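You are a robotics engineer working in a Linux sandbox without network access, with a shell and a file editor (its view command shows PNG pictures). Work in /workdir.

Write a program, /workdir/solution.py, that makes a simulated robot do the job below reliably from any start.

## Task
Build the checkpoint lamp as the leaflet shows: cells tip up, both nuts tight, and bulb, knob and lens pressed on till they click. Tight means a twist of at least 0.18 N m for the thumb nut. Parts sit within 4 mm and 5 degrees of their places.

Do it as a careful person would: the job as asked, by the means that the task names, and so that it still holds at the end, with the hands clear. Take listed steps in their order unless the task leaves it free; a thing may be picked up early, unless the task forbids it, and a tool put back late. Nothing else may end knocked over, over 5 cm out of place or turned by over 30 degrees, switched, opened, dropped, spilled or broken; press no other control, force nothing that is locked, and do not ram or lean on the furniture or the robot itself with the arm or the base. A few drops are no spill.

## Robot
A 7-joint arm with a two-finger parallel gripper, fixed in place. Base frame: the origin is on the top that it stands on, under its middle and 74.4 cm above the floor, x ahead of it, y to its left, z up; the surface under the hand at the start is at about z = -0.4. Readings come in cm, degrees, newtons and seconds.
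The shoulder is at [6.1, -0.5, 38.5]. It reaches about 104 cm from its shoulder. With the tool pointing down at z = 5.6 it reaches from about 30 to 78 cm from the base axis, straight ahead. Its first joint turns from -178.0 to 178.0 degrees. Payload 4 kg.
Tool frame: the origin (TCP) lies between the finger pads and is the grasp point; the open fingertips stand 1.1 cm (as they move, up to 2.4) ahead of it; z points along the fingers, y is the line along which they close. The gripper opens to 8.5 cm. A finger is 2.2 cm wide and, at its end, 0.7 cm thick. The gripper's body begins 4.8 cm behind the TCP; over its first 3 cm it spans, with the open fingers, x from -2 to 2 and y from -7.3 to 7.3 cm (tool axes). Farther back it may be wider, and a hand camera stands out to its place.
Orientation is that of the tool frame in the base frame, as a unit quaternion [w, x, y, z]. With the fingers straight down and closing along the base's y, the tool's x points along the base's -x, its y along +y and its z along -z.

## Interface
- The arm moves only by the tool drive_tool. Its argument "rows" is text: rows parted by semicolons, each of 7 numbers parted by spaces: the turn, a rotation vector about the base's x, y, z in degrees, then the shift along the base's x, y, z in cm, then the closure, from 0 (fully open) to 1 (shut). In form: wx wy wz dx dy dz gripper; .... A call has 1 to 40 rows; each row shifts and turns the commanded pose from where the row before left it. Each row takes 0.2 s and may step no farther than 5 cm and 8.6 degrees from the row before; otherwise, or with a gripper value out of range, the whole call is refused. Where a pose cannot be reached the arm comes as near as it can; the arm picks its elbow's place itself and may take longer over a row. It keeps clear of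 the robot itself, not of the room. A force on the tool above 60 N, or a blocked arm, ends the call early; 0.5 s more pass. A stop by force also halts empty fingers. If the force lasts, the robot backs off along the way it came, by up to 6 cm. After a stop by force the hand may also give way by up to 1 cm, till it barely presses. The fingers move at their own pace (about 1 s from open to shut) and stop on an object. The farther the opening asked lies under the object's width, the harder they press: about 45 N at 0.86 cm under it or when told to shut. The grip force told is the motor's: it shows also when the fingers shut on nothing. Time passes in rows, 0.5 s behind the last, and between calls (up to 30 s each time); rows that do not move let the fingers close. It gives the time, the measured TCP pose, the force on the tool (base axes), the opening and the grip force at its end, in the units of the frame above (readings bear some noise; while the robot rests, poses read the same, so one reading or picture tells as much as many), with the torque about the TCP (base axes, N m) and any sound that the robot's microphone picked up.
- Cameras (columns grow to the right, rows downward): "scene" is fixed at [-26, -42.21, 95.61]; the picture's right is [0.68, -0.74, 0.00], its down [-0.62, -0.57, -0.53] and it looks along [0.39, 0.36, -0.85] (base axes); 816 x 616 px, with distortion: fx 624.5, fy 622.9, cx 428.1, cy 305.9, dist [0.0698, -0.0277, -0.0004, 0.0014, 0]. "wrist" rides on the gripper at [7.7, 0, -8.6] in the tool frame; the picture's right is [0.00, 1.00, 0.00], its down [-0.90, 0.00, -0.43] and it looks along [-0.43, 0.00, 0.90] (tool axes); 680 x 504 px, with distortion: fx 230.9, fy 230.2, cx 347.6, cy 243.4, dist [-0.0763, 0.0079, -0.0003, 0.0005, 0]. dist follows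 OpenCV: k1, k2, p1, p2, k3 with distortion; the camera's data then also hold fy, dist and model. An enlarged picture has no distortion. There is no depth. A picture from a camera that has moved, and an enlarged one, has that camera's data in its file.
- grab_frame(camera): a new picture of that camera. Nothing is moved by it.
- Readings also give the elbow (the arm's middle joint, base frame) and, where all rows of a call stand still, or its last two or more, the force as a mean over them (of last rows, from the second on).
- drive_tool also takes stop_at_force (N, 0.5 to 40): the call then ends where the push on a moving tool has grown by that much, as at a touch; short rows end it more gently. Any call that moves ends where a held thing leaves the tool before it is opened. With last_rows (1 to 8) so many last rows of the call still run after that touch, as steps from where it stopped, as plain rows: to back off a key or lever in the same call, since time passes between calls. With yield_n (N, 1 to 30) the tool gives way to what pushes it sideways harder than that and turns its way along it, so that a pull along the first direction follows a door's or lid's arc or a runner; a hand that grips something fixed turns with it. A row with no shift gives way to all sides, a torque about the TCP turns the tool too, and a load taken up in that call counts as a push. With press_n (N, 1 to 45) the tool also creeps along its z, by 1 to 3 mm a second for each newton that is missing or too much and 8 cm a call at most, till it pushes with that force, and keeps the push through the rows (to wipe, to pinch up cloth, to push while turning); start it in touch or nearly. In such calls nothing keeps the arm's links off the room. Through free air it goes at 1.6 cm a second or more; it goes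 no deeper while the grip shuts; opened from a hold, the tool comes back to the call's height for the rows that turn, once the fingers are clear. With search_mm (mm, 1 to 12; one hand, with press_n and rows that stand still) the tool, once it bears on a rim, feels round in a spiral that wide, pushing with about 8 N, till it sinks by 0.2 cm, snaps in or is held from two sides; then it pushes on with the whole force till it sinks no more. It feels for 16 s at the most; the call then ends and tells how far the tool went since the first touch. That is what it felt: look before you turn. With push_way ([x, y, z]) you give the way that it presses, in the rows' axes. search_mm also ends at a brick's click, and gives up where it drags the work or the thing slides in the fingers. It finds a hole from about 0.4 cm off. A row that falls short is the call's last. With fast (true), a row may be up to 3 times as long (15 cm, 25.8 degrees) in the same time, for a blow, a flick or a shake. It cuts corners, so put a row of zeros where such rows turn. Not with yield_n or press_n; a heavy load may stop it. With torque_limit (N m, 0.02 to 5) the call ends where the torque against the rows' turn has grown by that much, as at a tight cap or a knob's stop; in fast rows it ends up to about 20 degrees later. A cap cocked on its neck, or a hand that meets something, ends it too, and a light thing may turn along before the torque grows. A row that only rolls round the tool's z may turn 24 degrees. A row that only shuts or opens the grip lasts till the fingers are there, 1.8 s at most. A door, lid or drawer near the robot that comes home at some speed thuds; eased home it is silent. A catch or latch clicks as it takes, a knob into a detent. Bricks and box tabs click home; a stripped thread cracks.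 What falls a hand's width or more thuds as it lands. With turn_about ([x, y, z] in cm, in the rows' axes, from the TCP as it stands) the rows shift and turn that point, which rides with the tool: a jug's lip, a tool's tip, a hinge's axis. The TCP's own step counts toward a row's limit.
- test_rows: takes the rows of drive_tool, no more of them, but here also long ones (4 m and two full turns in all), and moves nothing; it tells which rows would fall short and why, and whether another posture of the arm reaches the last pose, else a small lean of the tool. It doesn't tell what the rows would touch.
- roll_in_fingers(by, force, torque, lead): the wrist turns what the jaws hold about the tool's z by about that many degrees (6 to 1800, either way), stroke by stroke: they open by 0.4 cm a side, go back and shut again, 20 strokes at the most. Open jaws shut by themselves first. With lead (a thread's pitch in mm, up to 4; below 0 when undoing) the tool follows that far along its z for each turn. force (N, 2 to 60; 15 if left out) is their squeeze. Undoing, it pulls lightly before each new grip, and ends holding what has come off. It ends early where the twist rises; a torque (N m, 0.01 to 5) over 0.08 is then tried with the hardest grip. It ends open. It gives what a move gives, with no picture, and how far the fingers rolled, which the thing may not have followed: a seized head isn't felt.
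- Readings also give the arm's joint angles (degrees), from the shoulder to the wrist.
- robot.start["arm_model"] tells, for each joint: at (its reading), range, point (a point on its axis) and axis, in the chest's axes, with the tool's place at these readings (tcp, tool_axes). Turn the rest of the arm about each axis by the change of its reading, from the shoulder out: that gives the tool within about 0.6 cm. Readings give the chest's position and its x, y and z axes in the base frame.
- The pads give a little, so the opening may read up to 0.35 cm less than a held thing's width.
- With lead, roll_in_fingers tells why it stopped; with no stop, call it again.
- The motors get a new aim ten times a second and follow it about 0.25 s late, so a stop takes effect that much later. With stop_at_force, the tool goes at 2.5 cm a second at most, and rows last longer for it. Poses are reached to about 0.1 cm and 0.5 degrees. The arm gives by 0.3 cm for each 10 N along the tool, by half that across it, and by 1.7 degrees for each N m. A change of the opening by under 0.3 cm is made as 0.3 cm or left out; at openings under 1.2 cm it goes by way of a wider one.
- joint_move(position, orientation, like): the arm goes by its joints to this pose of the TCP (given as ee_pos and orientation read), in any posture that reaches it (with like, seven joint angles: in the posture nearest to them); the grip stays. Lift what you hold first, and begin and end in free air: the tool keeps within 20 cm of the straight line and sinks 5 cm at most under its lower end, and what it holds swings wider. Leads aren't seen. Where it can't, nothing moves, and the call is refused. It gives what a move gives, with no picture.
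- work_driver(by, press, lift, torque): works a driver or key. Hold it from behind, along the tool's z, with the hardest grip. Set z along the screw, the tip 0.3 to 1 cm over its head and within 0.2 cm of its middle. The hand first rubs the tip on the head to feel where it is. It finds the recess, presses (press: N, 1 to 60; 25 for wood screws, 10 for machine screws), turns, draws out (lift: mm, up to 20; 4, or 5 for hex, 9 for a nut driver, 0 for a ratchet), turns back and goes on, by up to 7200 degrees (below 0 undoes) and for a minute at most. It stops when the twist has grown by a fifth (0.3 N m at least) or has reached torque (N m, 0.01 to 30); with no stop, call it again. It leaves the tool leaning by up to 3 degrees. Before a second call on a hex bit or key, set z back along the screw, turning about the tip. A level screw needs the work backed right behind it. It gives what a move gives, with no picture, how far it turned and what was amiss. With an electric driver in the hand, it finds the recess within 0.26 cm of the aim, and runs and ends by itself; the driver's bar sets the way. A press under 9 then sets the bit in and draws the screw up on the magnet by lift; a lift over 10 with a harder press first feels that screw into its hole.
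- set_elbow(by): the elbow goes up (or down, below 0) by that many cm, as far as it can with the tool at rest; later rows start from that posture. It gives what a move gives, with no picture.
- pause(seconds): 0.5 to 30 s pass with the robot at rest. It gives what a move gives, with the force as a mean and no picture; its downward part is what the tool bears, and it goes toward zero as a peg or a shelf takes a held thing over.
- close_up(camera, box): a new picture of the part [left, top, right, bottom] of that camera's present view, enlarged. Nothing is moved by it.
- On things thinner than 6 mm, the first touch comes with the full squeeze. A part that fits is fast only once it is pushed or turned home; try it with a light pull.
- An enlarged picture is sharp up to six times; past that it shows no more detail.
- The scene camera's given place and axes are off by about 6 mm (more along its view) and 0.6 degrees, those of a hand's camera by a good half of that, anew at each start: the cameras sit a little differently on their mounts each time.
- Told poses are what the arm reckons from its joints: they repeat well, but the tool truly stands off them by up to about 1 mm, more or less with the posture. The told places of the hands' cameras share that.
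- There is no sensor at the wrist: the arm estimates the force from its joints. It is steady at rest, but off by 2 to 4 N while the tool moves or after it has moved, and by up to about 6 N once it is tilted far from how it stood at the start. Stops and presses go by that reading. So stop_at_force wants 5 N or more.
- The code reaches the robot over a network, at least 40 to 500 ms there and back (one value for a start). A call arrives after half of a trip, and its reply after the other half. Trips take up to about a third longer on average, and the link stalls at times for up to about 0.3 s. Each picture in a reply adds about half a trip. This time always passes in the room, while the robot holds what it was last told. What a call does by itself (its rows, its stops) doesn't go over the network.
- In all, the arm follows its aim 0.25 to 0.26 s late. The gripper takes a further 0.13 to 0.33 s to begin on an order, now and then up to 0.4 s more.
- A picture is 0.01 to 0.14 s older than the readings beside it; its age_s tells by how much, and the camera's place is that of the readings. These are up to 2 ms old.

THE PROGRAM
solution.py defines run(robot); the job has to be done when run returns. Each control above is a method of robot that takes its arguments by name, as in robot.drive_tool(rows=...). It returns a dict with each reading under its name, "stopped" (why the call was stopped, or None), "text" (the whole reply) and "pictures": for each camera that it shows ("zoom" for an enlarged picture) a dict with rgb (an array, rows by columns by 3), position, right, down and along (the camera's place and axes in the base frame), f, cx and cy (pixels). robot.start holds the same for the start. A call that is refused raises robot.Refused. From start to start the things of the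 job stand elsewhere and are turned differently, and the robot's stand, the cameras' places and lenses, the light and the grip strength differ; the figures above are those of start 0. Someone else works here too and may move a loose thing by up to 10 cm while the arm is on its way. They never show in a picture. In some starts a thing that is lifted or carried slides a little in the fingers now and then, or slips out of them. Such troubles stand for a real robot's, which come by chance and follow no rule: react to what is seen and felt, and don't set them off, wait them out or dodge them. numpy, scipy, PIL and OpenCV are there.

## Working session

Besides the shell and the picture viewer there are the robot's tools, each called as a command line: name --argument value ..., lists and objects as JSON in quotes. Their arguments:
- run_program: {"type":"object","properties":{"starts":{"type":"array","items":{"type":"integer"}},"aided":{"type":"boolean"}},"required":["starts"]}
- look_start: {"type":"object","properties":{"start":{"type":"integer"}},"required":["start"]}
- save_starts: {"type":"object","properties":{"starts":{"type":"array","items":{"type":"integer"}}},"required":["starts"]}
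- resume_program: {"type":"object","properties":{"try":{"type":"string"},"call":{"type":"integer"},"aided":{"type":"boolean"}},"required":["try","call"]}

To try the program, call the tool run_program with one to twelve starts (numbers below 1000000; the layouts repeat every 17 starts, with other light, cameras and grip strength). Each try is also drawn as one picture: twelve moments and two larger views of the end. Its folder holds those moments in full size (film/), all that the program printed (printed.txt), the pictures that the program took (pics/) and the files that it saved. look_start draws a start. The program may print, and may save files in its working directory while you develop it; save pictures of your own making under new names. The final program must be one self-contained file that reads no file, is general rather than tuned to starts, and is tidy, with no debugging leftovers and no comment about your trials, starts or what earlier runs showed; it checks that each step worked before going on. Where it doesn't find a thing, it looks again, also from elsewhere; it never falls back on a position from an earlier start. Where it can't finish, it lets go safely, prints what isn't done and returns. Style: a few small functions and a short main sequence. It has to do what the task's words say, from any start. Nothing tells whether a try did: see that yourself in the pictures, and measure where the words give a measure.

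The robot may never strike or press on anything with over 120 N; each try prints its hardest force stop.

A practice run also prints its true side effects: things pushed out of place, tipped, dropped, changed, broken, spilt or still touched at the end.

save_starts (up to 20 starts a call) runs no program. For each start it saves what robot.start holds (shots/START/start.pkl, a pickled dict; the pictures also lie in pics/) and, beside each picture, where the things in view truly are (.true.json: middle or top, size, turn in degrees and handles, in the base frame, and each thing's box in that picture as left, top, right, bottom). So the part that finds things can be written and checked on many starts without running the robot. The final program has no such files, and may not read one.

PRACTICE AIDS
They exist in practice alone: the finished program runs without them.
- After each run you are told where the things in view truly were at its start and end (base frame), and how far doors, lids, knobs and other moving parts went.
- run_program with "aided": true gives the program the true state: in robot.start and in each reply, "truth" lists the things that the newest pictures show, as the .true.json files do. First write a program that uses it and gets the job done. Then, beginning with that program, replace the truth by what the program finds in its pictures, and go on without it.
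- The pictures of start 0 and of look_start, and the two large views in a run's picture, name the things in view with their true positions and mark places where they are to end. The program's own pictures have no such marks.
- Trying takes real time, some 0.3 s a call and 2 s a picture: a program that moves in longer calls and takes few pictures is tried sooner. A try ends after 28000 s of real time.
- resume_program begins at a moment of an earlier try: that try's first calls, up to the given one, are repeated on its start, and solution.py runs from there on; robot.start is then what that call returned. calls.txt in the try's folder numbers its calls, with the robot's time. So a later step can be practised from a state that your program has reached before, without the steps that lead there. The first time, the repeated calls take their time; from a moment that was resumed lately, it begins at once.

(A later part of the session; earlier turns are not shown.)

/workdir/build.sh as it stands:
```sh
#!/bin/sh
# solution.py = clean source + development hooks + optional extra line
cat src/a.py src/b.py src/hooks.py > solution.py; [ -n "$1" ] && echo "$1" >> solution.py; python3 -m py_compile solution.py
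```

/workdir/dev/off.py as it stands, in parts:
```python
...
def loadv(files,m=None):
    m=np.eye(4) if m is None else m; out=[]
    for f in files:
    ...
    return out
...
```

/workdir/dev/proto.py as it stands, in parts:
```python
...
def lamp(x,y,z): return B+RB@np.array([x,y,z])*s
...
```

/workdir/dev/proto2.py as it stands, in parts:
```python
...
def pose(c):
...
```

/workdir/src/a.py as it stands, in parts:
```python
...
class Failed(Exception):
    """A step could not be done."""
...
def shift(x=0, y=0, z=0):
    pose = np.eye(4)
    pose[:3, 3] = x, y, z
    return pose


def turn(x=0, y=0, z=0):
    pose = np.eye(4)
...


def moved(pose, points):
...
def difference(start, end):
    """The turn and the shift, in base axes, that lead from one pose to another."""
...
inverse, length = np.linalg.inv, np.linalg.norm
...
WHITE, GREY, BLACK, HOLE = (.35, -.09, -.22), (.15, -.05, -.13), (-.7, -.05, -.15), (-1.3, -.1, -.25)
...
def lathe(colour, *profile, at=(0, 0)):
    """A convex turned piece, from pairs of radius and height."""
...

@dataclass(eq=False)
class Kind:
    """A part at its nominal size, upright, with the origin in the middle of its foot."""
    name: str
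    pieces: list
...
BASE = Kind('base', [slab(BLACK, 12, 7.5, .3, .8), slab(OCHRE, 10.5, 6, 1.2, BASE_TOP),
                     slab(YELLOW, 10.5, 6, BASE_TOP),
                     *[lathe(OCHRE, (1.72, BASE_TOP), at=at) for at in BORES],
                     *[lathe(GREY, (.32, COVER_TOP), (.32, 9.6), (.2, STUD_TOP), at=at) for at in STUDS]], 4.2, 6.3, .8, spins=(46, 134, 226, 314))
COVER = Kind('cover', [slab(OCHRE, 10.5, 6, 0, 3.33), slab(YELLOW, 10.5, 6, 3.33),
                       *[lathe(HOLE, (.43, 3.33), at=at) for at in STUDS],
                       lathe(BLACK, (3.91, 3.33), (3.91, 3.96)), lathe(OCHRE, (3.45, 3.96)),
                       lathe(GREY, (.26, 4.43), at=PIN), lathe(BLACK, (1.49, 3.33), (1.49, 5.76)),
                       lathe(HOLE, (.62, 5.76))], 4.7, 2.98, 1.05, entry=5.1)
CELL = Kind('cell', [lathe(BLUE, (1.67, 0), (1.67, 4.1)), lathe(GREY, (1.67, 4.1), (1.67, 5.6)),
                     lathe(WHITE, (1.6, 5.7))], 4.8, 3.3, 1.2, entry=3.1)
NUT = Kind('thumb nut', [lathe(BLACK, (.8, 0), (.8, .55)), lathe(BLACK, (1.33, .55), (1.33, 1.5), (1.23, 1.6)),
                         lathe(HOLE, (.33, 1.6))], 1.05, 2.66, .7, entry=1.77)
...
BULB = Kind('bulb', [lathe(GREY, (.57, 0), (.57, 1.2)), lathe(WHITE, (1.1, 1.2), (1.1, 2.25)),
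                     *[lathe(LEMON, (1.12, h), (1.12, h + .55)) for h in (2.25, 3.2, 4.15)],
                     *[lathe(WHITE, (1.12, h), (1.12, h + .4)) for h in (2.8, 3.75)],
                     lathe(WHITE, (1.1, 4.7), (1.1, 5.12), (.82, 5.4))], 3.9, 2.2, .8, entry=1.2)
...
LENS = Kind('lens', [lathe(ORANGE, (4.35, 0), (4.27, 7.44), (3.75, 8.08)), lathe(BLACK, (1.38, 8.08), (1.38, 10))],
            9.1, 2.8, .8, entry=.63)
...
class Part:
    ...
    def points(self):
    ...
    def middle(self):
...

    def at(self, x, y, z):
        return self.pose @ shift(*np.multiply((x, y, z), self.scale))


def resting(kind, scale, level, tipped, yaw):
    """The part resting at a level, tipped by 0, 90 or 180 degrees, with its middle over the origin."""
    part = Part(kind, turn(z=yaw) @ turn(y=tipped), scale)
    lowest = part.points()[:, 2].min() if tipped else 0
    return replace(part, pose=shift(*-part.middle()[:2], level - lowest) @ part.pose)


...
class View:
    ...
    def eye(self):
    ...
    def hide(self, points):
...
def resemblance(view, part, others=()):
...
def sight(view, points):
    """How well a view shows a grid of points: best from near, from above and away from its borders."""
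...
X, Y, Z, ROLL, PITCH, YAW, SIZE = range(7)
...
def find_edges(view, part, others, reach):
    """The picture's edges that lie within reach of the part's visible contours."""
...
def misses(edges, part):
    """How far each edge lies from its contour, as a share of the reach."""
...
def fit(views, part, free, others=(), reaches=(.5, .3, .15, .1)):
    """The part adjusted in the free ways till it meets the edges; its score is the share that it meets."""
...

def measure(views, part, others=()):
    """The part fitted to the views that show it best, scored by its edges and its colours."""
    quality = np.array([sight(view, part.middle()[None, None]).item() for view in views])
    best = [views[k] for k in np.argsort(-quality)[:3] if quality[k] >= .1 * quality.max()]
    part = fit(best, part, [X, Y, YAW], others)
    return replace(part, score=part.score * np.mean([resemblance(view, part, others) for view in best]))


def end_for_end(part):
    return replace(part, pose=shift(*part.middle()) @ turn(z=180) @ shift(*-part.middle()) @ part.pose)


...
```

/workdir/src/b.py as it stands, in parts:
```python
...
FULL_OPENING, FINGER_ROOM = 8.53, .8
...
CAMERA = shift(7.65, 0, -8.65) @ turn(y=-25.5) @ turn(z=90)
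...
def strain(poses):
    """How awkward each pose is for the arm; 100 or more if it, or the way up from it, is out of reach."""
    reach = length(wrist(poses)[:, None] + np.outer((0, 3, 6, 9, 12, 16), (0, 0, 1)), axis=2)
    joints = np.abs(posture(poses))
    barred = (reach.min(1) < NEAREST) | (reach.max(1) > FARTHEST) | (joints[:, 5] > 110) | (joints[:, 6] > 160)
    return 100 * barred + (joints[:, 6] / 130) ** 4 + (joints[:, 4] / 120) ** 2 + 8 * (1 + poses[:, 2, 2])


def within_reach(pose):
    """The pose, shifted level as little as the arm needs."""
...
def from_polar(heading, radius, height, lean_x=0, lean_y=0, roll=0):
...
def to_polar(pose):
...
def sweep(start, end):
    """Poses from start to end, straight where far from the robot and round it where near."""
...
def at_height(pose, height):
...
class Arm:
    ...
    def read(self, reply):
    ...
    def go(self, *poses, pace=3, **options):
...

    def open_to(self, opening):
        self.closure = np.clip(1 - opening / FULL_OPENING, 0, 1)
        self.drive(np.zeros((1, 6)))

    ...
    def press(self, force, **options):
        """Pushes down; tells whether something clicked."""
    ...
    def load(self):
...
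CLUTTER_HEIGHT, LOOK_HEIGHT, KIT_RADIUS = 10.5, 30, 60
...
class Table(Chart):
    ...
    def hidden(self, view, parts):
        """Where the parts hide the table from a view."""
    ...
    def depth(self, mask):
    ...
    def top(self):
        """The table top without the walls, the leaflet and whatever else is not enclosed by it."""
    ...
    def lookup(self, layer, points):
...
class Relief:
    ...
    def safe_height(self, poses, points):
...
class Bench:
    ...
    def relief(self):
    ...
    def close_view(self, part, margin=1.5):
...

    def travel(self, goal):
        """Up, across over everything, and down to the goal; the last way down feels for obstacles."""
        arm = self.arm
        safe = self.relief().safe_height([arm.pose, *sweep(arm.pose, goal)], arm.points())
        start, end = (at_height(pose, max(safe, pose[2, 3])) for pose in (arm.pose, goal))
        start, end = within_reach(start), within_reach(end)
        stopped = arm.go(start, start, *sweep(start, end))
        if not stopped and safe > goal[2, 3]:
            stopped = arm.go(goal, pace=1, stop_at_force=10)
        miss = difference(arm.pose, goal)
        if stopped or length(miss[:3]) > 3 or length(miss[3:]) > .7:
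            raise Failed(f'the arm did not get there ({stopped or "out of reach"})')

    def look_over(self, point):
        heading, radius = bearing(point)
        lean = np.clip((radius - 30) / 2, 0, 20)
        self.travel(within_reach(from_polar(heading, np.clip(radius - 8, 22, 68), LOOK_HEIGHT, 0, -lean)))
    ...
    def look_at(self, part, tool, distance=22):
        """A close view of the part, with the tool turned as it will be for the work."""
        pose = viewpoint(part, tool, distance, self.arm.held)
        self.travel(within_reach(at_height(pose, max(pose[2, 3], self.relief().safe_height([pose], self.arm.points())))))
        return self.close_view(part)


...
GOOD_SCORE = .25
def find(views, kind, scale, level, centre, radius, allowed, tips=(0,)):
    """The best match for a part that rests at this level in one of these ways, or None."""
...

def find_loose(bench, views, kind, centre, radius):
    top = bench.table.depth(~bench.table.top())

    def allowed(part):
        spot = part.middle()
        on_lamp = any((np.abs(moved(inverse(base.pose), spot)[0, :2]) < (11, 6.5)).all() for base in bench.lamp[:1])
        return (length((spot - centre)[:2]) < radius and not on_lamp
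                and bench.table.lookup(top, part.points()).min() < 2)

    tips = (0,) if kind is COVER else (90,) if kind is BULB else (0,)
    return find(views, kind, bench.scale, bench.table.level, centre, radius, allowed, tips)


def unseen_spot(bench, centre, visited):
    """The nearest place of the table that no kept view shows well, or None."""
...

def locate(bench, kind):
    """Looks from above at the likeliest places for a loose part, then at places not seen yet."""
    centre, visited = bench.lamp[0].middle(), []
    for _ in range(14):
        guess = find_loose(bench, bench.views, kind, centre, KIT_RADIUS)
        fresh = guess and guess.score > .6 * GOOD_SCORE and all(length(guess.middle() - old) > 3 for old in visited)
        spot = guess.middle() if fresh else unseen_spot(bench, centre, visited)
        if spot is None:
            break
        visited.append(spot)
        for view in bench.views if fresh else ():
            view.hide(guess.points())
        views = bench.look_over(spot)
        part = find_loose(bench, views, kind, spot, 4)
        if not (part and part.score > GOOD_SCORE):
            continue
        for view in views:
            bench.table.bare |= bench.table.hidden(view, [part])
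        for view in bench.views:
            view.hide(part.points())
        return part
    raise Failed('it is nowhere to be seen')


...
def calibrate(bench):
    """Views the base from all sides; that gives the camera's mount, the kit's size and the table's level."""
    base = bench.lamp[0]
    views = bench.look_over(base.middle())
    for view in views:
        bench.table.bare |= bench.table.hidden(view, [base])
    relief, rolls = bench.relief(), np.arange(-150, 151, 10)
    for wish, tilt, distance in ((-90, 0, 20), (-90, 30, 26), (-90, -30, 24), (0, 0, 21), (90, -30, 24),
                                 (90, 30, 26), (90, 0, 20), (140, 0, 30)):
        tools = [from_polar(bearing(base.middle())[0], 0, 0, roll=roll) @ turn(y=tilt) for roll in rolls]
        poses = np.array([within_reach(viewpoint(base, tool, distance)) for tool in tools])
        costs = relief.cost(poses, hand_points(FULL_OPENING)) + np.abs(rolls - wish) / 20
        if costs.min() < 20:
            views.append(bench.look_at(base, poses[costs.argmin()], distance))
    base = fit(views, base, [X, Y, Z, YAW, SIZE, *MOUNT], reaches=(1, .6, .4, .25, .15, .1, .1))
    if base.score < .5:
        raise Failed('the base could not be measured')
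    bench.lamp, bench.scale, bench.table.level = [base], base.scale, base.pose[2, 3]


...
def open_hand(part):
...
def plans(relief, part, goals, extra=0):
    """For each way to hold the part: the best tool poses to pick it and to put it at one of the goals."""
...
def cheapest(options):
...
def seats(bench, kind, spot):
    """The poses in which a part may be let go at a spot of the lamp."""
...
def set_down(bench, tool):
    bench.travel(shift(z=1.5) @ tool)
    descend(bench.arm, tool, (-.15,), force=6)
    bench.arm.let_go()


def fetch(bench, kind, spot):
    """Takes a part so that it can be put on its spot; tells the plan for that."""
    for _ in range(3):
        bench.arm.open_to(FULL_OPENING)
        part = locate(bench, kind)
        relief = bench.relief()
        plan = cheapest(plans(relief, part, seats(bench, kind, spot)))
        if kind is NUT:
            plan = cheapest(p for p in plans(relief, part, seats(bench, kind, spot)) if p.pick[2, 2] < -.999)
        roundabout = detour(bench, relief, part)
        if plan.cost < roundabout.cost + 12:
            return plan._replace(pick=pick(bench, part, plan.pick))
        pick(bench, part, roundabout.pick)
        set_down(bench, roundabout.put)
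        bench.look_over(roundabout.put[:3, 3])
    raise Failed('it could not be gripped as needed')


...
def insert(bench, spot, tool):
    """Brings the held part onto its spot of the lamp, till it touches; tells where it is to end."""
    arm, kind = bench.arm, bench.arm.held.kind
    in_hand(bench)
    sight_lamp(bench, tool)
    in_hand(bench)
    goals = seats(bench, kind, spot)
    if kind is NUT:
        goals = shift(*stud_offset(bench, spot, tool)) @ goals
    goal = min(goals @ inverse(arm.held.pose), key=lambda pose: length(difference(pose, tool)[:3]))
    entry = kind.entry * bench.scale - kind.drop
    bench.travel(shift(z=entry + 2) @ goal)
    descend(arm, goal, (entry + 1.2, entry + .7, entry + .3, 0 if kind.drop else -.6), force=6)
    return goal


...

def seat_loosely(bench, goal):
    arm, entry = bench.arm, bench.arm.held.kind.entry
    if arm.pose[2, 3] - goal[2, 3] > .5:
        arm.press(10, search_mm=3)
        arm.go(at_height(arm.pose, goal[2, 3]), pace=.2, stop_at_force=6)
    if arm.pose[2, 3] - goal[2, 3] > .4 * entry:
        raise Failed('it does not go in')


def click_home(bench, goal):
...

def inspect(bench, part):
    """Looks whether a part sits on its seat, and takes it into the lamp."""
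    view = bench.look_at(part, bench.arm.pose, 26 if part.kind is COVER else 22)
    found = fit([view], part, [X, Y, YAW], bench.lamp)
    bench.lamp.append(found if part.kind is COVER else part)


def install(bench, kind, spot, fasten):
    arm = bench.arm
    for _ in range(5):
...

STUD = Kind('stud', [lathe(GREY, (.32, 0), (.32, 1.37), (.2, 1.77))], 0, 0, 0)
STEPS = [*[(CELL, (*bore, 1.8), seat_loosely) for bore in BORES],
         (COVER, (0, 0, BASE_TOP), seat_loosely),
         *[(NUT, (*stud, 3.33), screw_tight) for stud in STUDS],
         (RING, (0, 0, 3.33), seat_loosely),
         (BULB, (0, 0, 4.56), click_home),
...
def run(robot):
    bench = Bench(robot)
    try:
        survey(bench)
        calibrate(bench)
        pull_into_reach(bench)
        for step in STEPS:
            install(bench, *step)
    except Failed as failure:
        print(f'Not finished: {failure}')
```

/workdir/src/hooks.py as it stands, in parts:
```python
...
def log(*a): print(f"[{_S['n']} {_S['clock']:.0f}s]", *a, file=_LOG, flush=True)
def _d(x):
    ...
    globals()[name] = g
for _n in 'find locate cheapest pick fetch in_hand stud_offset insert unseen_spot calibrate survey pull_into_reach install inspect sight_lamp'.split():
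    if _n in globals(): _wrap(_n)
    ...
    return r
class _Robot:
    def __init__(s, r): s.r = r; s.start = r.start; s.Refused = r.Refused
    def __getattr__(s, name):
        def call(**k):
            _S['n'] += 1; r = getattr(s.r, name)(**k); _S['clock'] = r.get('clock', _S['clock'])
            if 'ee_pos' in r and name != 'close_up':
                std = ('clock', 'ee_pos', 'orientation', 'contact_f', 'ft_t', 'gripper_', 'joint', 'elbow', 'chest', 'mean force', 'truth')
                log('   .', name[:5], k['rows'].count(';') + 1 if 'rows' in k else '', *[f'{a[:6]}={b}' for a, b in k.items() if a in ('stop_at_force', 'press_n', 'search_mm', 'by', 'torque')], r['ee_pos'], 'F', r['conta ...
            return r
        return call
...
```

View /workdir/m.png

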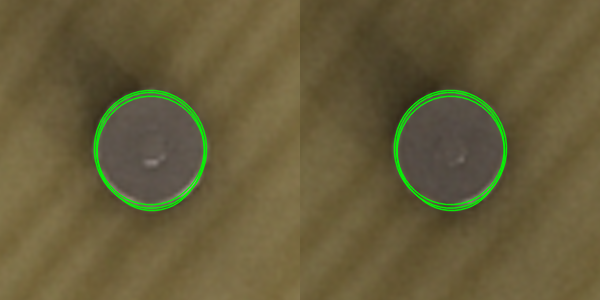

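```bash
cd /workdir && cat src/a.py src/b.py > /tmp/ab.py && cat > /tmp/t.py <<'E'
import sys,pickle; sys.path[:0]=['/workdir/dev','/tmp']
from off import loadv,overlay,sheet
from ab import *
st=pickle.load(open('/workdir/runs/015_start11/state0113.pkl','rb'))
vs=loadv([f'/workdir/runs/015_start11/pics/{k}_zoom.png' for k in (142,143)],st['mount'])
q=find(vs,CELL,st['scale'],st['level'],np.array([52.36,-29.86,0]),4,lambda p:True); print(q.pose[:3,3],q.score)
for v in vs:
    e=find_edges(v,q,(),.1); print(len(e.points),e.weights.round(1),misses([e],q).round(2),resemblance(v,q))
E
python3 /tmp/t.py;  sed -n '/^\[31[0-9] /,/^\[330 /p' runs/015_start1/log.txt | cut -c1-200 | head -24
```

```text
[ 52.33 -29.82  -0.05] 0.10900513595378057
18 [1. 1. 1. 1. 1. 1. 1. 1. 1. 1. 1. 1. 1. 1. 1. 1. 1. 1.] [-0.26 -0.29 -0.24 -0.29 -0.28 -0.43 -0.2  -0.48 -0.42 -0.46 -0.5  -0.39 -0.36 -0.22 -0.41 -0.21 -0.31 -0.32] 0.7383143305778503
18 [1. 1. 1. 1. 1. 1. 1. 1. 1. 1. 1. 1. 1. 1. 1. 1. 1. 1.] [-0.3  -0.33 -0.2  -0.37 -0.24 -0.15 -0.27 -0.42 -0.46 -0.52 -0.36 -0.13 -0.3  -0.39 -0.39 -0.28 -0.2  -0.21] 0.7283048629760742
[310 929s]    . drive 13 [11.05, 36.37, 29.97] F [-1.7, -0.3, 0.0] Tz -0.14 w 0.8 q [72, 11, -12, 117, 3, 45, -3] 
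[313 932s]    . drive 1 [11.04, 36.4, 29.94] F [-1.4, -0.2, 0.3] Tz -0.19 w 8.53 q [72, 11, -11, 116, 3, 45, -3] 
[313 932s] find reflector ring -> <reflector ring [19.09 44.2  -0.25] z[0.0, 0.0, 1.0] yaw-7.3 s0.930 sc0.19>
[314 935s]    . drive 5 [16.93, 36.56, 29.94] F [-0.8, -0.2, 1.1] Tz -0.06 w 8.53 q [66, 12, -8, 115, 2, 45, -2] 
[316 935s] find reflector ring -> <reflector ring [19.13 44.2  -0.25] z[0.0, 0.0, 1.0] yaw-9.2 s0.930 sc0.46>
[316 935s] locate reflector ring -> <reflector ring [19.13 44.2  -0.25] z[0.0, 0.0, 1.0] yaw-9.2 s0.930 sc0.46>
[316 935s] cheapest -> <plan 0.3 [73.0, 46.0, 2.0, -0.0, -0.0, 47.0] [2.0, 30.0, 10.0, -0.0, -0.0, 15.0]>
[316 935s] cheapest -> <plan 0.0 [73.0, 46.0, 2.0, -0.0, -0.0, 47.0] [80.0, 45.0, 2.0, -0.0, -0.0, 1.0]>
[317 939s]    . drive 12 [21.47, 40.33, 14.16] F [-1.7, 1.1, -2.1] Tz 0.02 w 8.53 q [59, 40, -14, 108, 16, 34, 38] 
[318 939s]   fit <reflector ring [19.15 44.2  -0.25] z[0.0, 0.0, 1.0] yaw-10.7 s0.930 sc0.89> d [ 0.    0.   -1.5   0.03 -0.    0.  ] 
[319 941s]    . drive 1 [21.44, 40.31, 14.19] F [-1.7, 1.3, -2.0] Tz 0.0 w 6.05 q [59, 40, -14, 108, 16, 34, 38] 
[320 943s]    . drive 7 [19.2, 44.17, 4.32] F [-2.2, 0.0, -0.3] Tz -0.03 w 6.05 q [68, 53, -9, 104, 18, 25, 31] 
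[321 945s]    . drive 4 stop_a=8 [19.08, 44.19, 3.57] F [-1.2, 0.0, 0.5] Tz -0.07 w 6.05 q [67, 54, -9, 104, 18, 24, 32] 
[322 947s]    . drive 7 stop_a=8 [19.11, 44.21, 2.28] F [0.4, 0.1, 1.2] Tz -0.05 w 6.05 q [67, 56, -9, 103, 18, 23, 31] 
[323 948s]    . drive 2 stop_a=8 [19.19, 44.17, 1.89] F [-0.4, 0.8, -0.5] Tz -0.04 w 6.05 q [68, 56, -8, 103, 19, 22, 31] 
[324 950s]    . drive 1 [19.2, 44.17, 1.91] F [-0.3, 0.7, -0.2] Tz -0.03 w 5.08 q [68, 56, -8, 103, 19, 22, 31] 
[324 950s] pick -> [19.2  44.17  1.91][-0.3, 0.2, 47.3]
[324 950s] fetch reflector ring -> <plan 0.3 [73.0, 46.0, 2.0, -0.0, 0.0, 47.0] [2.0, 30.0, 10.0, -0.0, -0.0, 15.0]>
[325 950s]   fit <reflector ring [ 0.23 -0.    2.06] z[-0.039, 0.001, -0.999] yaw129.9 s0.930 sc0.35> d [-0.    1.89  0.    0.17  0.   -0.11] 
[325 950s] in_hand -> <reflector ring [ 0.23 -0.    2.06] z[-0.039, 0.001, -0.999] yaw129.9 s0.930 sc0.35>
[326 957s]    . drive 31 [30.48, -0.7, 24.23] F [-0.9, -0.9, -1.8] Tz 0.03 w 5.08 q [11, 7, 14, 136, -2, 38, 21] 
[327 957s]   fit <cover [35.69  0.86  4.31] z[-0.0, -0.0, 1.0] yaw-103.3 s0.930 sc0.78> d [ 0.    0.   -0.02  0.05  0.04  0.  ] 
[327 957s] sight_lamp -> 
[328 957s]   fit <reflector ring [-0.02 -0.    2.33] z[0.01, 0.001, -1.0] yaw129.9 s0.930 sc0.43> d [ 0.   -0.9  -0.   -0.08  0.    0.17] 
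```

```bash
cd /workdir
sed -n '/==== install bulb/,$p' runs/015_start1/log.txt | cut -c1-260 | head -62
```

```text
[336 969s] ==== install bulb real 943 cpu 52
[337 971s]    . drive 1 [31.31, -0.44, 21.86] F [-0.9, 0.2, 0.1] Tz -0.1 w 8.53 q [12, 12, 15, 136, -6, 32, 24] 
[337 971s] find bulb -> <bulb [ 32.38 -29.24   0.79] z[-0.984, 0.178, 0.0] yaw169.8 s0.930 sc0.51>
[338 978s]    . drive 13 [24.64, -22.58, 30.02] F [0.4, 0.0, -1.0] Tz -0.03 w 8.53 q [-13, 3, 40, 126, -3, 48, 4] 
[340 978s] find bulb -> <bulb [ 32.37 -29.3    0.79] z[-0.984, 0.176, 0.0] yaw169.9 s0.930 sc0.58>
[340 978s] locate bulb -> <bulb [ 32.37 -29.3    0.79] z[-0.984, 0.176, 0.0] yaw169.9 s0.930 sc0.58>
[340 978s] cheapest -> <plan 11.7 [-52.0, 36.0, 3.0, 6.0, -21.0, 43.0] [-2.0, 30.0, 13.0, 70.0, -1.0, -91.0]>
[340 978s] cheapest -> <plan 12.8 [-51.0, 36.0, 3.0, -4.0, -10.0, 42.0] [-41.0, 32.0, 3.0, -2.0, -11.0, 52.0]>
[341 982s]    . drive 11 [28.68, -27.48, 13.39] F [0.3, -1.2, 0.4] Tz 0.04 w 8.53 q [-78, 38, -28, 143, -25, -20, 76] 
[342 983s]    . drive 1 stop_a=10 [28.56, -27.48, 12.96] F [1.0, -0.9, 0.3] Tz 0.11 w 8.53 q [-80, 39, -29, 144, -24, -23, 75] 
[343 983s]   fit <bulb [ 32.37 -29.34   0.79] z[-0.986, 0.168, 0.0] yaw170.4 s0.930 sc0.67> d [ 0.    0.    0.5   0.   -0.04  0.  ] 
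[344 986s]    . drive 1 [28.58, -27.49, 12.93] F [1.0, -1.0, 0.3] Tz 0.09 w 2.8 q [-80, 39, -29, 144, -24, -23, 75] 
[345 987s]    . drive 3 [28.29, -28.31, 14.54] F [-0.7, -2.5, -0.3] Tz 0.11 w 2.8 q [-81, 35, -28, 142, -23, -17, 76] 
[346 991s]    . drive 9 stop_a=10 [28.36, -28.24, 5.69] F [-0.1, -1.3, -0.2] Tz 0.14 w 2.8 q [-79, 56, -27, 142, -17, -36, 75] 
[347 992s]    . drive 4 stop_a=8 [28.2, -28.26, 5.05] F [0.9, -0.3, -0.2] Tz 0.04 w 2.8 q [-80, 57, -26, 142, -16, -37, 75] 
[348 995s]    . drive 10 stop_a=8 [28.33, -28.37, 3.16] F [-1.8, 0.0, 1.7] Tz 0.05 w 2.8 q [-79, 61, -26, 141, -16, -40, 76] 
[349 996s]    . drive 2 stop_a=8 [28.37, -28.26, 3.12] F [-0.3, 0.3, 8.1] Tz 0.09 w 2.85 q [-79, 62, -26, 142, -16, -41, 76] 
[350 998s]    . drive 1 [28.25, -28.26, 3.2] F [-1.2, -0.3, 9.6] Tz 0.0 w 2.0 q [-79, 62, -26, 142, -16, -41, 76] 
[350 998s] pick -> [ 28.25 -28.26   3.2 ][6.1, -21.6, 43.6]
[350 998s] fetch bulb -> <plan 11.7 [-52.0, 36.0, 3.0, 6.0, -22.0, 44.0] [-2.0, 30.0, 13.0, 70.0, -1.0, -91.0]>
[351 998s]   fit <bulb [ 3.17 -0.02  3.76] z[-0.944, 0.006, -0.329] yaw-151.2 s0.930 sc0.57> d [0.   0.81 0.   0.02 0.   0.02] 
[351 998s] in_hand -> <bulb [ 3.17 -0.02  3.76] z[-0.944, 0.006, -0.329] yaw-151.2 s0.930 sc0.57>
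[352 1006s]    . drive 38 [35.03, -11.33, 22.97] F [-0.7, -0.7, -1.6] Tz -0.34 w 2.0 q [-59, 57, -4, 98, -33, 89, -18] 
[353 1006s]   fit <cover [35.67  1.04  4.31] z[-0.0, -0.0, 1.0] yaw-103.5 s0.930 sc0.45> d [ 0.    0.   -0.14 -0.02  0.18  0.  ] 
[353 1006s] sight_lamp -> 
[354 1006s]   fit <bulb [ 3.06 -0.02  3.74] z[-0.945, 0.006, -0.327] yaw-151.1 s0.930 sc0.57> d [-0.    0.88  0.   -0.1   0.   -0.01] 
[354 1006s] in_hand -> <bulb [ 3.06 -0.02  3.74] z[-0.945, 0.006, -0.327] yaw-151.1 s0.930 sc0.57>
[355 1010s]    . drive 11 [35.53, -1.35, 16.02] F [-0.2, -1.9, -1.2] Tz -0.25 w 2.0 q [-53, 63, -7, 110, -40, 71, -10] 
[356 1010s]    . drive 1 stop_a=10 [35.48, -1.44, 15.91] F [2.0, 0.1, 0.0] Tz 0.01 w 2.0 q [-53, 64, -7, 110, -40, 71, -10] 
[357 1012s]    . drive 5 stop_a=6 [35.53, -1.35, 15.03] F [1.3, -0.8, 0.2] Tz -0.12 w 2.0 q [-52, 64, -7, 109, -40, 70, -10] 
[358 1013s]    . drive 3 stop_a=6 [35.59, -1.5, 14.65] F [-0.4, -0.3, -1.2] Tz -0.34 w 2.0 q [-53, 65, -7, 109, -40, 70, -10] 
[359 1015s]    . drive 3 stop_a=6 [35.52, -1.36, 14.21] F [1.0, -0.9, 0.4] Tz -0.09 w 2.0 q [-52, 66, -7, 109, -40, 70, -10] 
[360 1016s]    . drive 11 stop_a=6 [35.52, -1.37, 13.96] F [2.2, -0.4, 1.6] Tz 0.03 w 2.0 q [-53, 66, -7, 109, -40, 70, -9] stopped in row 4: TOUCH
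[360 1016s] insert -> [35.54 -1.4  12.79][70.0, -0.4, -90.7]
[361 1022s]    . drive 10 press_=10 search=3 [35.48, -1.78, 12.89] F [3.0, 0.3, 0.3] Tz 0.05 w 2.0 q [-54, 69, -7, 107, -40, 70, -8] the tool went since the first touch: [-0.02, -0.42, -1.03] / stopped in row 10: it sank and bears again, or is held from two si
[362 1025s]    . drive 10 press_=20 [35.5, -1.74, 12.82] F [1.5, -0.9, 19.9] Tz -0.12 w 1.95 q [-54, 70, -7, 106, -40, 72, -8] 
[363 1028s]    . drive 10 press_=32 [35.52, -1.83, 12.53] F [-2.0, -6.0, 32.0] Tz -0.36 w 1.95 q [-54, 71, -7, 105, -39, 72, -8] heard: snap
[364 1029s]    . drive 1 [35.51, -1.84, 12.52] F [0.7, -0.4, -1.4] Tz -0.12 w 2.8 q [-54, 71, -7, 105, -39, 72, -8] 
[365 1032s]    . drive 9 [34.96, -8.61, 23.57] F [-0.9, 1.3, 1.8] Tz -0.53 w 2.8 q [-58, 55, -4, 102, -35, 87, -16] 
[365 1032s] inspect FAILED the arm did not get there (out of reach)
[366 1033s]    . drive 1 [34.98, -8.56, 23.59] F [-0.6, 1.4, 1.8] Tz -0.53 w 3.6 q [-57, 55, -4, 102, -35, 87, -16] 
[367 1039s]    . drive 24 [27.27, -6.41, 29.96] F [0.5, -0.7, -1.1] Tz -0.17 w 3.6 q [-39, -3, -21, 131, -1, 52, 2] 
[370 1041s]    . drive 1 [27.28, -6.38, 29.94] F [0.5, -0.6, -1.1] Tz -0.15 w 8.53 q [-39, -3, -21, 131, -1, 52, 2] 
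[370 1041s] find bulb -> <bulb [48.81 11.53  0.79] z[0.088, 0.996, 0.0] yaw84.9 s0.930 sc0.07>
[370 1041s] unseen_spot -> [  3.6  -22.96   0.  ]
[371 1048s]    . drive 14 [3.67, -21.82, 30.08] F [0.1, -0.2, -0.1] Tz -0.08 w 8.53 q [-75, -5, 21, 132, 2, 52, -2] 
[373 1048s] find bulb -> 
[373 1048s] find bulb -> <bulb [48.81 11.53  0.79] z[0.088, 0.996, 0.0] yaw84.9 s0.930 sc0.07>
[373 1048s] unseen_spot -> [19.6  41.04  0.  ]
[374 1060s]    . drive 40 [21.18, 28.18, 30.08] F [-1.7, 0.8, -0.9] Tz -0.25 w 8.53 q [12, 11, -56, 122, 14, 46, -14] 
[375 1062s]    . drive 3 [17.02, 33.46, 30.05] F [1.7, -0.1, 0.1] Tz -0.12 w 8.53 q [25, 17, -58, 117, 21, 48, -22] 
[377 1062s] find bulb -> 
[377 1062s] find bulb -> <bulb [48.81 11.53  0.79] z[0.088, 0.996, 0.0] yaw84.9 s0.930 sc0.07>
[377 1062s] unseen_spot -> [51.6  37.04  0.  ]
[378 1069s]    . drive 14 [45.5, 31.86, 30.07] F [-1.4, 0.5, 1.1] Tz -0.22 w 8.53 q [12, 29, -39, 98, 27, 47, -22] 
[380 1069s] find bulb -> 
[380 1069s] find bulb -> <bulb [48.81 11.53  0.79] z[0.088, 0.996, 0.0] yaw84.9 s0.930 sc0.07>
[380 1069s] unseen_spot -> 
[380 1069s] locate FAILED it is nowhere to be seen
[380 1069s] fetch FAILED it is nowhere to be seen
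[381 1074s]    . drive 1 [45.42, 31.89, 30.09] F [-1.6, 1.1, 1.2] Tz -0.27 w 8.53 q [12, 29, -39, 98, 27, 47, -23] 
[382 1076s]    . drive 6 [39.26, 26.85, 29.99] F [-0.5, -0.9, 0.7] Tz -0.08 w 8.53 q [6, 22, -43, 109, 23, 46, -22] 
```

```bash
cd /workdir && ./build.sh 'def _run(robot):
    arm = Arm(robot)
    arm.go(at_height(arm.pose, 40)); unwind(arm, from_polar(-20, 30, 40))
    for goal in (from_polar(70, 26, 25, roll=60), from_polar(-60, 25, 20, roll=-120), from_polar(30, 22, 30, roll=140), from_polar(-20, 30, 22, 45, 0, roll=-90), from_polar(60, 45, 25, roll=0)):
        arm.go(*sweep(arm.pose, within_reach(goal))); log(arm.reply["elbow"])
        arm.read(robot.set_elbow(by=30)); log(arm.reply["elbow"], posture(arm.pose[None]))
'
```

```text
(no output)
```

run_program --starts '[11]' --aided true

```text
start 11: the program ran to its end; ended at 63 s after 15 calls; force stops 0; side effects: none; picture: runs/016_start11/film.png
truly, at the start (base frame, cm): lamp base middle [34.3, 10.2, 4.7], turned 82.0 degrees; lamp cell middle [37.6, -39.0, 2.7], turned 37.0 degrees; lamp cell middle [52.3, -29.8, 2.7], turned -61.0 degrees; lamp cell middle [27.4, -20.3, 2.7], turned -114.0 degrees; lamp cover middle [29.6, 49.0, 2.6], turned 93.0 degrees; reflector ring middle [4.0, 47.0, 0.7], turned 155.0 degrees; thumb nut middle [24.9, 29.9, 0.6], turned -119.0 degrees; thumb nut middle [38.5, 28.8, 0.6], turned -177.0 degrees; plug-in bulb middle [26.9, -13.1, 0.9], turned 132.0 degrees; amber lens middle [40.4, -9.0, 4.7], turned 95.0 degrees; switch knob middle [16.3, 31.6, 0.6], turned 173.0 degrees; bulb block middle [37.7, -24.6, 0.9], turned -76.0 degrees; leaflet middle [56.7, 17.5, 13.7], turned -76.0 degrees
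truly, at the end (base frame, cm): lamp base middle [34.3, 10.2, 4.7], turned 82.0 degrees; lamp cell middle [37.6, -39.0, 2.7], turned 37.0 degrees; lamp cell middle [52.3, -29.8, 2.7], turned -61.0 degrees; lamp cell middle [27.4, -20.3, 2.7], turned -114.0 degrees; lamp cover middle [29.6, 49.0, 2.6], turned 93.0 degrees; reflector ring middle [4.0, 47.0, 0.7], turned 155.0 degrees; thumb nut middle [24.9, 29.9, 0.6], turned -119.0 degrees; thumb nut middle [38.5, 28.8, 0.6], turned -177.0 degrees; plug-in bulb middle [26.9, -13.1, 0.9], turned 132.0 degrees; amber lens middle [40.4, -9.0, 4.7], turned 95.0 degrees; switch knob middle [16.3, 31.6, 0.6], turned 173.0 degrees; battery pack middle [20.2, 64.3, 4.2], turned -76.0 degrees; battery pack middle [25.5, 65.6, 4.2], turned -76.0 degrees; stub aerial middle [9.5, 58.8, 4.3], turned -76.0 degrees; stub aerial middle [8.3, 63.1, 4.3], turned -76.0 degrees; leaflet middle [56.7, 17.5, 13.7], turned -76.0 degrees
```

```bash
cd /workdir && cat runs/016*/log.txt | cut -c1-300
```

```text
[1 1s]    . drive 2 [46.11, -9.5, 40.05] F [0.7, 2.0, -2.5] Tz -0.12 w 8.5 q [24, 19, 52, 92, -15, 77, -150] 
[2 10s]    . joint  [34.22, -10.3, 39.98] F [1.4, 1.1, -1.2] Tz -0.08 w 8.5 q [-4, 0, 17, 108, 0, 72, 0] 
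[3 15s]    . drive 22 [14.77, 24.49, 25.09] F [-0.1, 1.0, -0.1] Tz -0.14 w 8.5 q [42, 10, -31, 132, 8, 40, 51] 
[3 15s] [11.6, 4.19, 80.01]
[4 16s]    . set_e  by=30 [14.79, 24.48, 25.09] F [0.0, 1.1, -0.5] Tz -0.12 w 8.5 q [42, 10, -31, 132, 8, 40, 52] out of reach, approached as far as the arm can: row 1
[4 16s] [11.6, 4.19, 80.01] [[ 69.86   7.86   0.   132.31  -0.51  39.57  60.62]]
[5 25s]    . drive 40 [23.61, -17.9, 20.61] F [-0.3, 2.6, -0.3] Tz -0.01 w 8.5 q [-7, 18, 48, 139, -26, 32, -69] 
[6 26s]    . drive 5 [18.48, -21.61, 20.07] F [2.7, 1.1, -1.8] Tz -0.03 w 8.5 q [-16, 21, 57, 140, -34, 33, -80] 
[6 26s] [20.58, -5.0, 77.6]
[7 29s]    . set_e  by=30 [18.53, -21.67, 20.09] F [0.5, 1.7, -1.2] Tz 0.03 w 8.5 q [-47, 15, 17, 139, -10, 27, -109] out of reach, approached as far as the arm can: row 1
[7 29s] [13.09, -8.4, 79.1] [[ -60.19   14.89    0.    138.6    -0.42   26.14 -119.43]]
[8 38s]    . drive 40 [28.27, 4.23, 27.68] F [-0.6, 0.4, -0.4] Tz 0.0 w 8.5 q [-37, 2, -48, 133, 2, 45, 83] 
[9 40s]    . drive 11 [25.03, 11.0, 29.76] F [0.9, -0.4, -0.5] Tz -0.05 w 8.5 q [-26, -4, -51, 131, -4, 51, 148] 
[9 40s] [2.71, 0.7, 80.4]
[10 41s]    . set_e  by=30 [24.99, 11.0, 29.71] F [1.3, -0.3, 0.2] Tz -0.02 w 8.5 q [-26, -4, -51, 131, -4, 51, 148] out of reach, approached as far as the arm can: row 1
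[10 41s] [2.79, 0.71, 80.4] [[ 29.36  -3.33   0.   132.47  -0.66  50.79 140.84]]
[11 50s]    . drive 40 [34.18, -6.31, 23.35] F [-0.6, 0.6, -1.8] Tz -0.16 w 8.5 q [-50, 29, -4, 124, -36, 57, 6] 
[12 52s]    . drive 7 [34.31, -10.23, 22.26] F [-0.8, 1.3, 1.3] Tz -0.11 w 8.5 q [-52, 35, 5, 121, -42, 64, -19] 
[12 52s] [20.4, -19.58, 72.81]
[13 53s]    . set_e  by=30 [34.3, -10.23, 22.26] F [-0.8, 1.4, 1.5] Tz -0.11 w 8.5 q [-52, 35, 5, 121, -42, 64, -19] out of reach, approached as far as the arm can: row 1
[13 53s] [20.4, -19.58, 72.81] [[-56.11  35.41   0.   120.58 -40.7   61.63 -21.76]]
[14 61s]    . drive 31 [28.49, 38.91, 25.04] F [-0.1, 0.2, -1.7] Tz -0.01 w 8.5 q [42, 32, -27, 99, 17, 53, -16] 
[14 61s] [22.61, 14.01, 74.49]
[15 62s]    . set_e  by=30 [28.46, 38.91, 25.13] F [0.7, -0.1, -2.9] Tz 0.02 w 8.5 q [48, 30, -17, 99, 11, 52, -10] out of reach, approached as far as the arm can: row 1
[15 62s] [20.3, 15.13, 75.11] [[60.02 28.48  0.   99.61  0.02 51.65  0.07]]
[15 62s] end real 25 cpu 0
```

```bash
cd /workdir && python3 - <<'E'
import re
a=open('src/a.py').read(); b=open('src/b.py').read()
def sub(s,old,new):
    assert s.count(old)==1,(s.count(old),old); return s.replace(old,new)
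def func(s,name,new,indent=''):
    m=re.search(rf'^{indent}def {name}\(.*?(?=^\n*{indent}def |^\n*class |^\n*# ----|^\n*[A-Z][A-Za-z_, ]* = |^\n\ndef |\Z)',s,re.S|re.M); assert m,name
    return s[:m.start()]+new.strip('\n')+'\n'+s[m.end():]
open('dev/ed.py','w').write('''import re
def sub(s,old,new):
    assert s.count(old)==1,(s.count(old),old); return s.replace(old,new)
def func(s,name,new):
    new=new.strip('\\n'); lines=s.split('\\n')
    idx=[k for k,l in enumerate(lines) if re.match(rf'\\s*(def|class) {name}[(:]',l)]; assert len(idx)==1,(name,idx)
    k=idx[0]; ind=len(lines[k])-len(lines[k].lstrip()); e=k+1
    while e<len(lines) and (not lines[e].strip() or len(lines[e])-len(lines[e].lstrip())>ind): e+=1
    if new:
        while not lines[e-1].strip(): e-=1
    return '\\n'.join(lines[:k]+(new.split('\\n') if new else [])+lines[e:])
class F:
    def __init__(s,p): s.p='/workdir/src/'+p+'.py'; s.t=open(s.p).read()
    def sub(s,a,b): s.t=sub(s.t,a,b)
    def func(s,n,b): s.t=func(s.t,n,b)
    def save(s): open(s.p,'w').write(s.t)
''')
E
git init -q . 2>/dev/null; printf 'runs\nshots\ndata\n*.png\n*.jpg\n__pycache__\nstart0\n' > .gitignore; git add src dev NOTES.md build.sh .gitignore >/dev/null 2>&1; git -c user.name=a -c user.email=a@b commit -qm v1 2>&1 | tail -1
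cat > /tmp/e.py <<'E'
import sys; sys.path.insert(0,'/workdir/dev')
from ed import *
a=F('a'); b=F('b')
a.sub('''    def at(self, x, y, z):''','''    def is_oblong(self):
        return abs(self.pose[2, 2]) < .5 or self.kind in (BASE, COVER)

    def at(self, x, y, z):''')
a.func('measure','''
def measure(views, part, others=()):
    """The part fitted to the best views from up to three sides, scored by its edges and its colours."""
    quality = np.array([sight(view, part.middle()[None, None]).item() for view in views])
    best = []
    for k in np.argsort(-quality):
        if quality[k] >= .1 * quality.max() and all(length(views[k].eye() - view.eye()) > 5 for view in best):
            best.append(views[k])
    part = fit(best[:3], part, [X, Y] + [YAW] * part.is_oblong(), others)
    return replace(part, score=part.score * np.mean([resemblance(view, part, others) for view in best[:3]]))
''')
a.sub('''

@dataclass(eq=False)
class Part:''','''STUD = Kind('stud', [lathe(GREY, (.32, 0), (.32, 1.37), (.2, 1.77))], 0, 0, 0)


@dataclass(eq=False)
class Part:''')
a.sub("return abs(self.pose[2, 2]) < .5 or self.kind in (BASE, COVER)","return self.kind in (BASE, COVER) or bool(abs(self.pose[2, 2]) < .5)")
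b.sub("STUD = Kind('stud', [lathe(GREY, (.32, 0), (.32, 1.37), (.2, 1.77))], 0, 0, 0)\n","")
b.sub('''    def open_to(self, opening):''','''    def feel(self, goal, force, pace=.2):
        """Goes toward the goal; tells whether it met something. A true touch stops it twice at one place."""
        for attempt in range(8):
            before = self.pose
            if not self.go(goal, pace=pace, stop_at_force=force):
                return False
            if attempt and length(difference(before, self.pose)[3:]) < .2:
                break
        return True

    def is_at(self, goal):
        miss = difference(self.pose, goal)
        return length(miss[:3]) < 3 and length(miss[3:]) < .7

    def raise_elbow(self):
        if abs(self.reply['joint angles'][2]) > 30:
            self.read(self.robot.set_elbow(by=30))

    def open_to(self, opening):''')
b.func('travel','''
    def travel(self, goal):
        """Up, across over everything, and down to the goal; the last way down feels for obstacles."""
        arm = self.arm
        safe = self.relief().safe_height([arm.pose, *sweep(arm.pose, goal)], arm.points())
        start, end = (within_reach(at_height(pose, max(safe, pose[2, 3]))) for pose in (arm.pose, goal))
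        way = [start, start, *sweep(start, end)]
        for first in range(0, len(way), 12):
            if arm.go(*way[first:first + 12]):
                raise Failed('the arm was stopped on its way')
            arm.raise_elbow()
        if not arm.is_at(goal):
            arm.feel(goal, 10, pace=1)
        if not arm.is_at(goal):
            raise Failed('the arm did not get there')
''')
b.func('look_at','''
    def look_at(self, part, tool, distance=22, slant=8):
        """A close view of the part, with the tool turned as it will be for the work."""
        pose = viewpoint(part, tool, distance, slant, self.arm.held)
        lowest = self.relief().safe_height([pose], self.arm.points())
        self.travel(within_reach(at_height(pose, max(pose[2, 3], lowest))))
        return self.close_view(part)
''')
b.func('viewpoint','''
def viewpoint(part, tool, distance, slant=8, held=None):
    """The tool's pose from which the camera sees the part at that slant, past the fingers and their load."""
    limit = 40 if not held else -6 if held.kind in (COVER, LENS) else 5
    angle = np.clip(np.degrees(np.arcsin(tool[2, 0])) + slant, -8, limit)
    place = part.middle() - tool[:3, :3] @ (CAMERA[:3, 3] + distance * turn(y=-angle)[:3, 2])
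    return shift(*place - tool[:3, 3]) @ tool
''')
b.sub("| (joints[:, 5] > 110) | (joints[:, 6] > 160)\n","| (joints[:, 5] > 110) | (joints[:, 6] > 160)\n    barred |= poses[:, 2, 2] > -.52\n")
b.func('find_loose','''
def find_loose(bench, views, kind, centre, radius, ruled_out=()):
    off_table = bench.table.depth(~bench.table.top())

    def allowed(part):
        spot = part.middle()
        on_lamp = (np.abs(moved(inverse(bench.lamp[0].pose), spot)[0, :2]) < (11, 6.5)).all()
        return (length((spot - centre)[:2]) < radius and not on_lamp
                and all(length((spot - old)[:2]) > 2 for old in ruled_out)
                and bench.table.lookup(off_table, part.points()).min() < 2)

    tips = (90,) if kind is BULB else (0,)
    return find(views, kind, bench.scale, bench.table.level, centre, radius, allowed, tips)
''')
b.func('locate','''
def locate(bench, kind):
    """Looks from two sides at the likeliest places for a loose part, then at places not seen yet."""
    centre, visited = bench.lamp[0].middle(), []
    for _ in range(14):
        guess = find_loose(bench, bench.views, kind, centre, KIT_RADIUS, visited)
        spot = guess.middle() if guess and guess.score > .6 * GOOD_SCORE else unseen_spot(bench, centre, visited)
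        if spot is None:
            break
        visited.append(spot)
        views = bench.look_over(spot + 15 * (centre - spot) / length(centre - spot)) + bench.look_over(spot)
        part = find_loose(bench, views, kind, spot, 4)
        if part and part.score > GOOD_SCORE:
            bench.forget(part)
            return part
    bench.views = bench.views[-2:]
    raise Failed('it is nowhere to be seen')
''')
b.sub('''    def travel(self, goal):''','''    def forget(self, part):
        """Takes a part out of the map and the kept views."""
        self.table.bare |= self.table.hidden(self.views[-1], [part])
        for view in self.views:
            view.hide(part.points())

    def travel(self, goal):''')
b.sub('''    views = bench.look_over(base.middle())
    for view in views:
        bench.table.bare |= bench.table.hidden(view, [base])
''','''    views = bench.look_over(base.middle())
    base = fit(bench.views, base, [X, Y, Z, YAW, SIZE], reaches=(1, 1, .6, .4))
    bench.table.bare |= bench.table.hidden(views[0], [base])
''')
b.sub("reaches=(1, .6, .4, .25, .15, .1, .1))\n    if base.score < .5:","reaches=(1.5, 1, 1, .6, .4, .25, .15, .1, .1))\n    if base.score < .6:")
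b.func('sight_lamp','''
def sight_lamp(bench, tool, slant=8):
    """Measures where the lamp stands now; looks for it from above if it has been moved."""
    for _ in range(3):
        deck = bench.deck()
        others = [part for part in bench.lamp if part is not deck]
        found = measure([bench.look_at(deck, tool, 26, slant)], deck, others)
        settled = found.score > GOOD_SCORE
        if not settled:
            found = find(bench.look_over(deck.middle()), deck.kind, bench.scale, deck.pose[2, 3], deck.middle(), 15,
                         lambda part: True)
            if not found or found.score < .5 * GOOD_SCORE:
                continue
            found = found if found.pose[:3, 0] @ deck.pose[:3, 0] > 0 else end_for_end(found)
        bench.lamp = [replace(part, pose=found.pose @ inverse(deck.pose) @ part.pose) for part in bench.lamp]
        if settled:
            return
    raise Failed('the lamp could not be measured')
''')
b.func('pick','''
def recheck(view, part, leeway):
    found = measure([view], part)
    if found.score < .6 * GOOD_SCORE or length(found.middle() - part.middle()) > leeway:
        raise Failed('it is no longer where it was seen')
    return found


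def pick(bench, part, tool):
    """Measures the part once more, grips it and checks the grip."""
    arm, width = bench.arm, part.kind.grip_width * part.scale
    found = recheck(bench.look_at(part, tool, 30 if part.kind is COVER else 22), part, 1)
    tool = found.pose @ inverse(part.pose) @ tool
    arm.open_to(width + FINGER_ROOM)
    above = found.points()[:, 2].max() - moved(tool, open_hand(part))[:, 2].min()
    bench.travel(shift(z=above + 1) @ tool)
    recheck(bench.close_view(found), found, .4)
    descend(arm, tool, (above + .3, .3, 0))
    if arm.pose[2, 3] - tool[2, 3] > .35:
        raise Failed('the fingers met something beside it')
    arm.open_to(0)
    if abs(arm.opening - width) > .3:
        raise Failed('the fingers did not close on it')
    own = inverse(arm.pose) @ found.pose
    sideways = (own @ shift(z=part.kind.grip_height * part.scale))[1, 3]
    arm.held = replace(found, pose=shift(y=-sideways) @ own)
    return arm.pose
''')
b.func('descend','''
def descend(arm, goal, heights):
    """Goes down over the goal by stages, aiming anew at each; tells whether it met something."""
    return any(arm.feel(shift(z=height) @ goal, 6) for height in heights)
''')
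b.sub("(-.15,), force=6)","(-.15,))")
b.sub("0 if kind.drop else -.6), force=6)","0 if kind.drop else -.6))")
b.sub('''        plan = cheapest(plans(relief, part, seats(bench, kind, spot)))
        if kind is NUT:
            plan = cheapest(p for p in plans(relief, part, seats(bench, kind, spot)) if p.pick[2, 2] < -.999)
''','''        options = plans(relief, part, seats(bench, kind, spot))
        plan = cheapest(option for option in options if kind is not NUT or option.put[2, 2] < -.999)
''')
b.sub("roundabout.cost + 12","roundabout.cost + 8")
b.func('seat_loosely','''
def seat_loosely(bench, goal):
    arm, entry = bench.arm, bench.arm.held.kind.entry - bench.arm.held.kind.drop
    if arm.pose[2, 3] - goal[2, 3] > .7 * entry:
        arm.press(10, search_mm=3)
        arm.feel(at_height(arm.pose, goal[2, 3]), 6)
    if arm.pose[2, 3] - goal[2, 3] > .4 * entry:
        raise Failed('it does not go in')
''')
b.func('inspect','''
def inspect(bench, part):
    """Looks whether a part sits on its seat, and takes it into the lamp."""
    heading, _, _, _, _, roll = to_polar(bench.arm.pose)
    bench.lamp.append(part)
    sight_lamp(bench, from_polar(heading, 0, 0, roll=roll), 20)
    part = bench.lamp[-1]
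    return measure([bench.close_view(part)], part, bench.lamp[:-1])
''')
b.sub('''            install(bench, *step)
''','''            install(bench, *step)
        bench.look_over(bench.lamp[0].middle())
''')
a.save(); b.save()
h=F('hooks')
h.sub("'find locate","'recheck find locate")
h.sub("            return r\n        return call","""            bn = _S.get('bench')
            if name == 'close_up' and r.get('truth') and bn and bn.arm.held:
                m = bn.arm.load().middle(); t = min(r['truth'], key=lambda t: length(t['centre'] - m) if 'centre' in t else 99)
                log('  TRUE', t['name'], 'off', t['centre'] - m, 'tool', bn.arm.pose[:3, :3].T @ (t['centre'] - m), 'tilt', t.get('tilt'), 'yaw', t.get('yaw'), _d(bn.arm.load())[-30:])
            return r
        return call""")
h.sub("class _Robot:","""_me = measure
def measure(views, part, *a):
    r = _me(views, part, *a)
    if len(views) == 1: log('  measure', part.kind.name, 'score %.2f' % r.score)
    return r
class _Robot:""")
h.save()
E
python3 /tmp/e.py && ./build.sh
```

```text
bash: line 165: git: command not found
```

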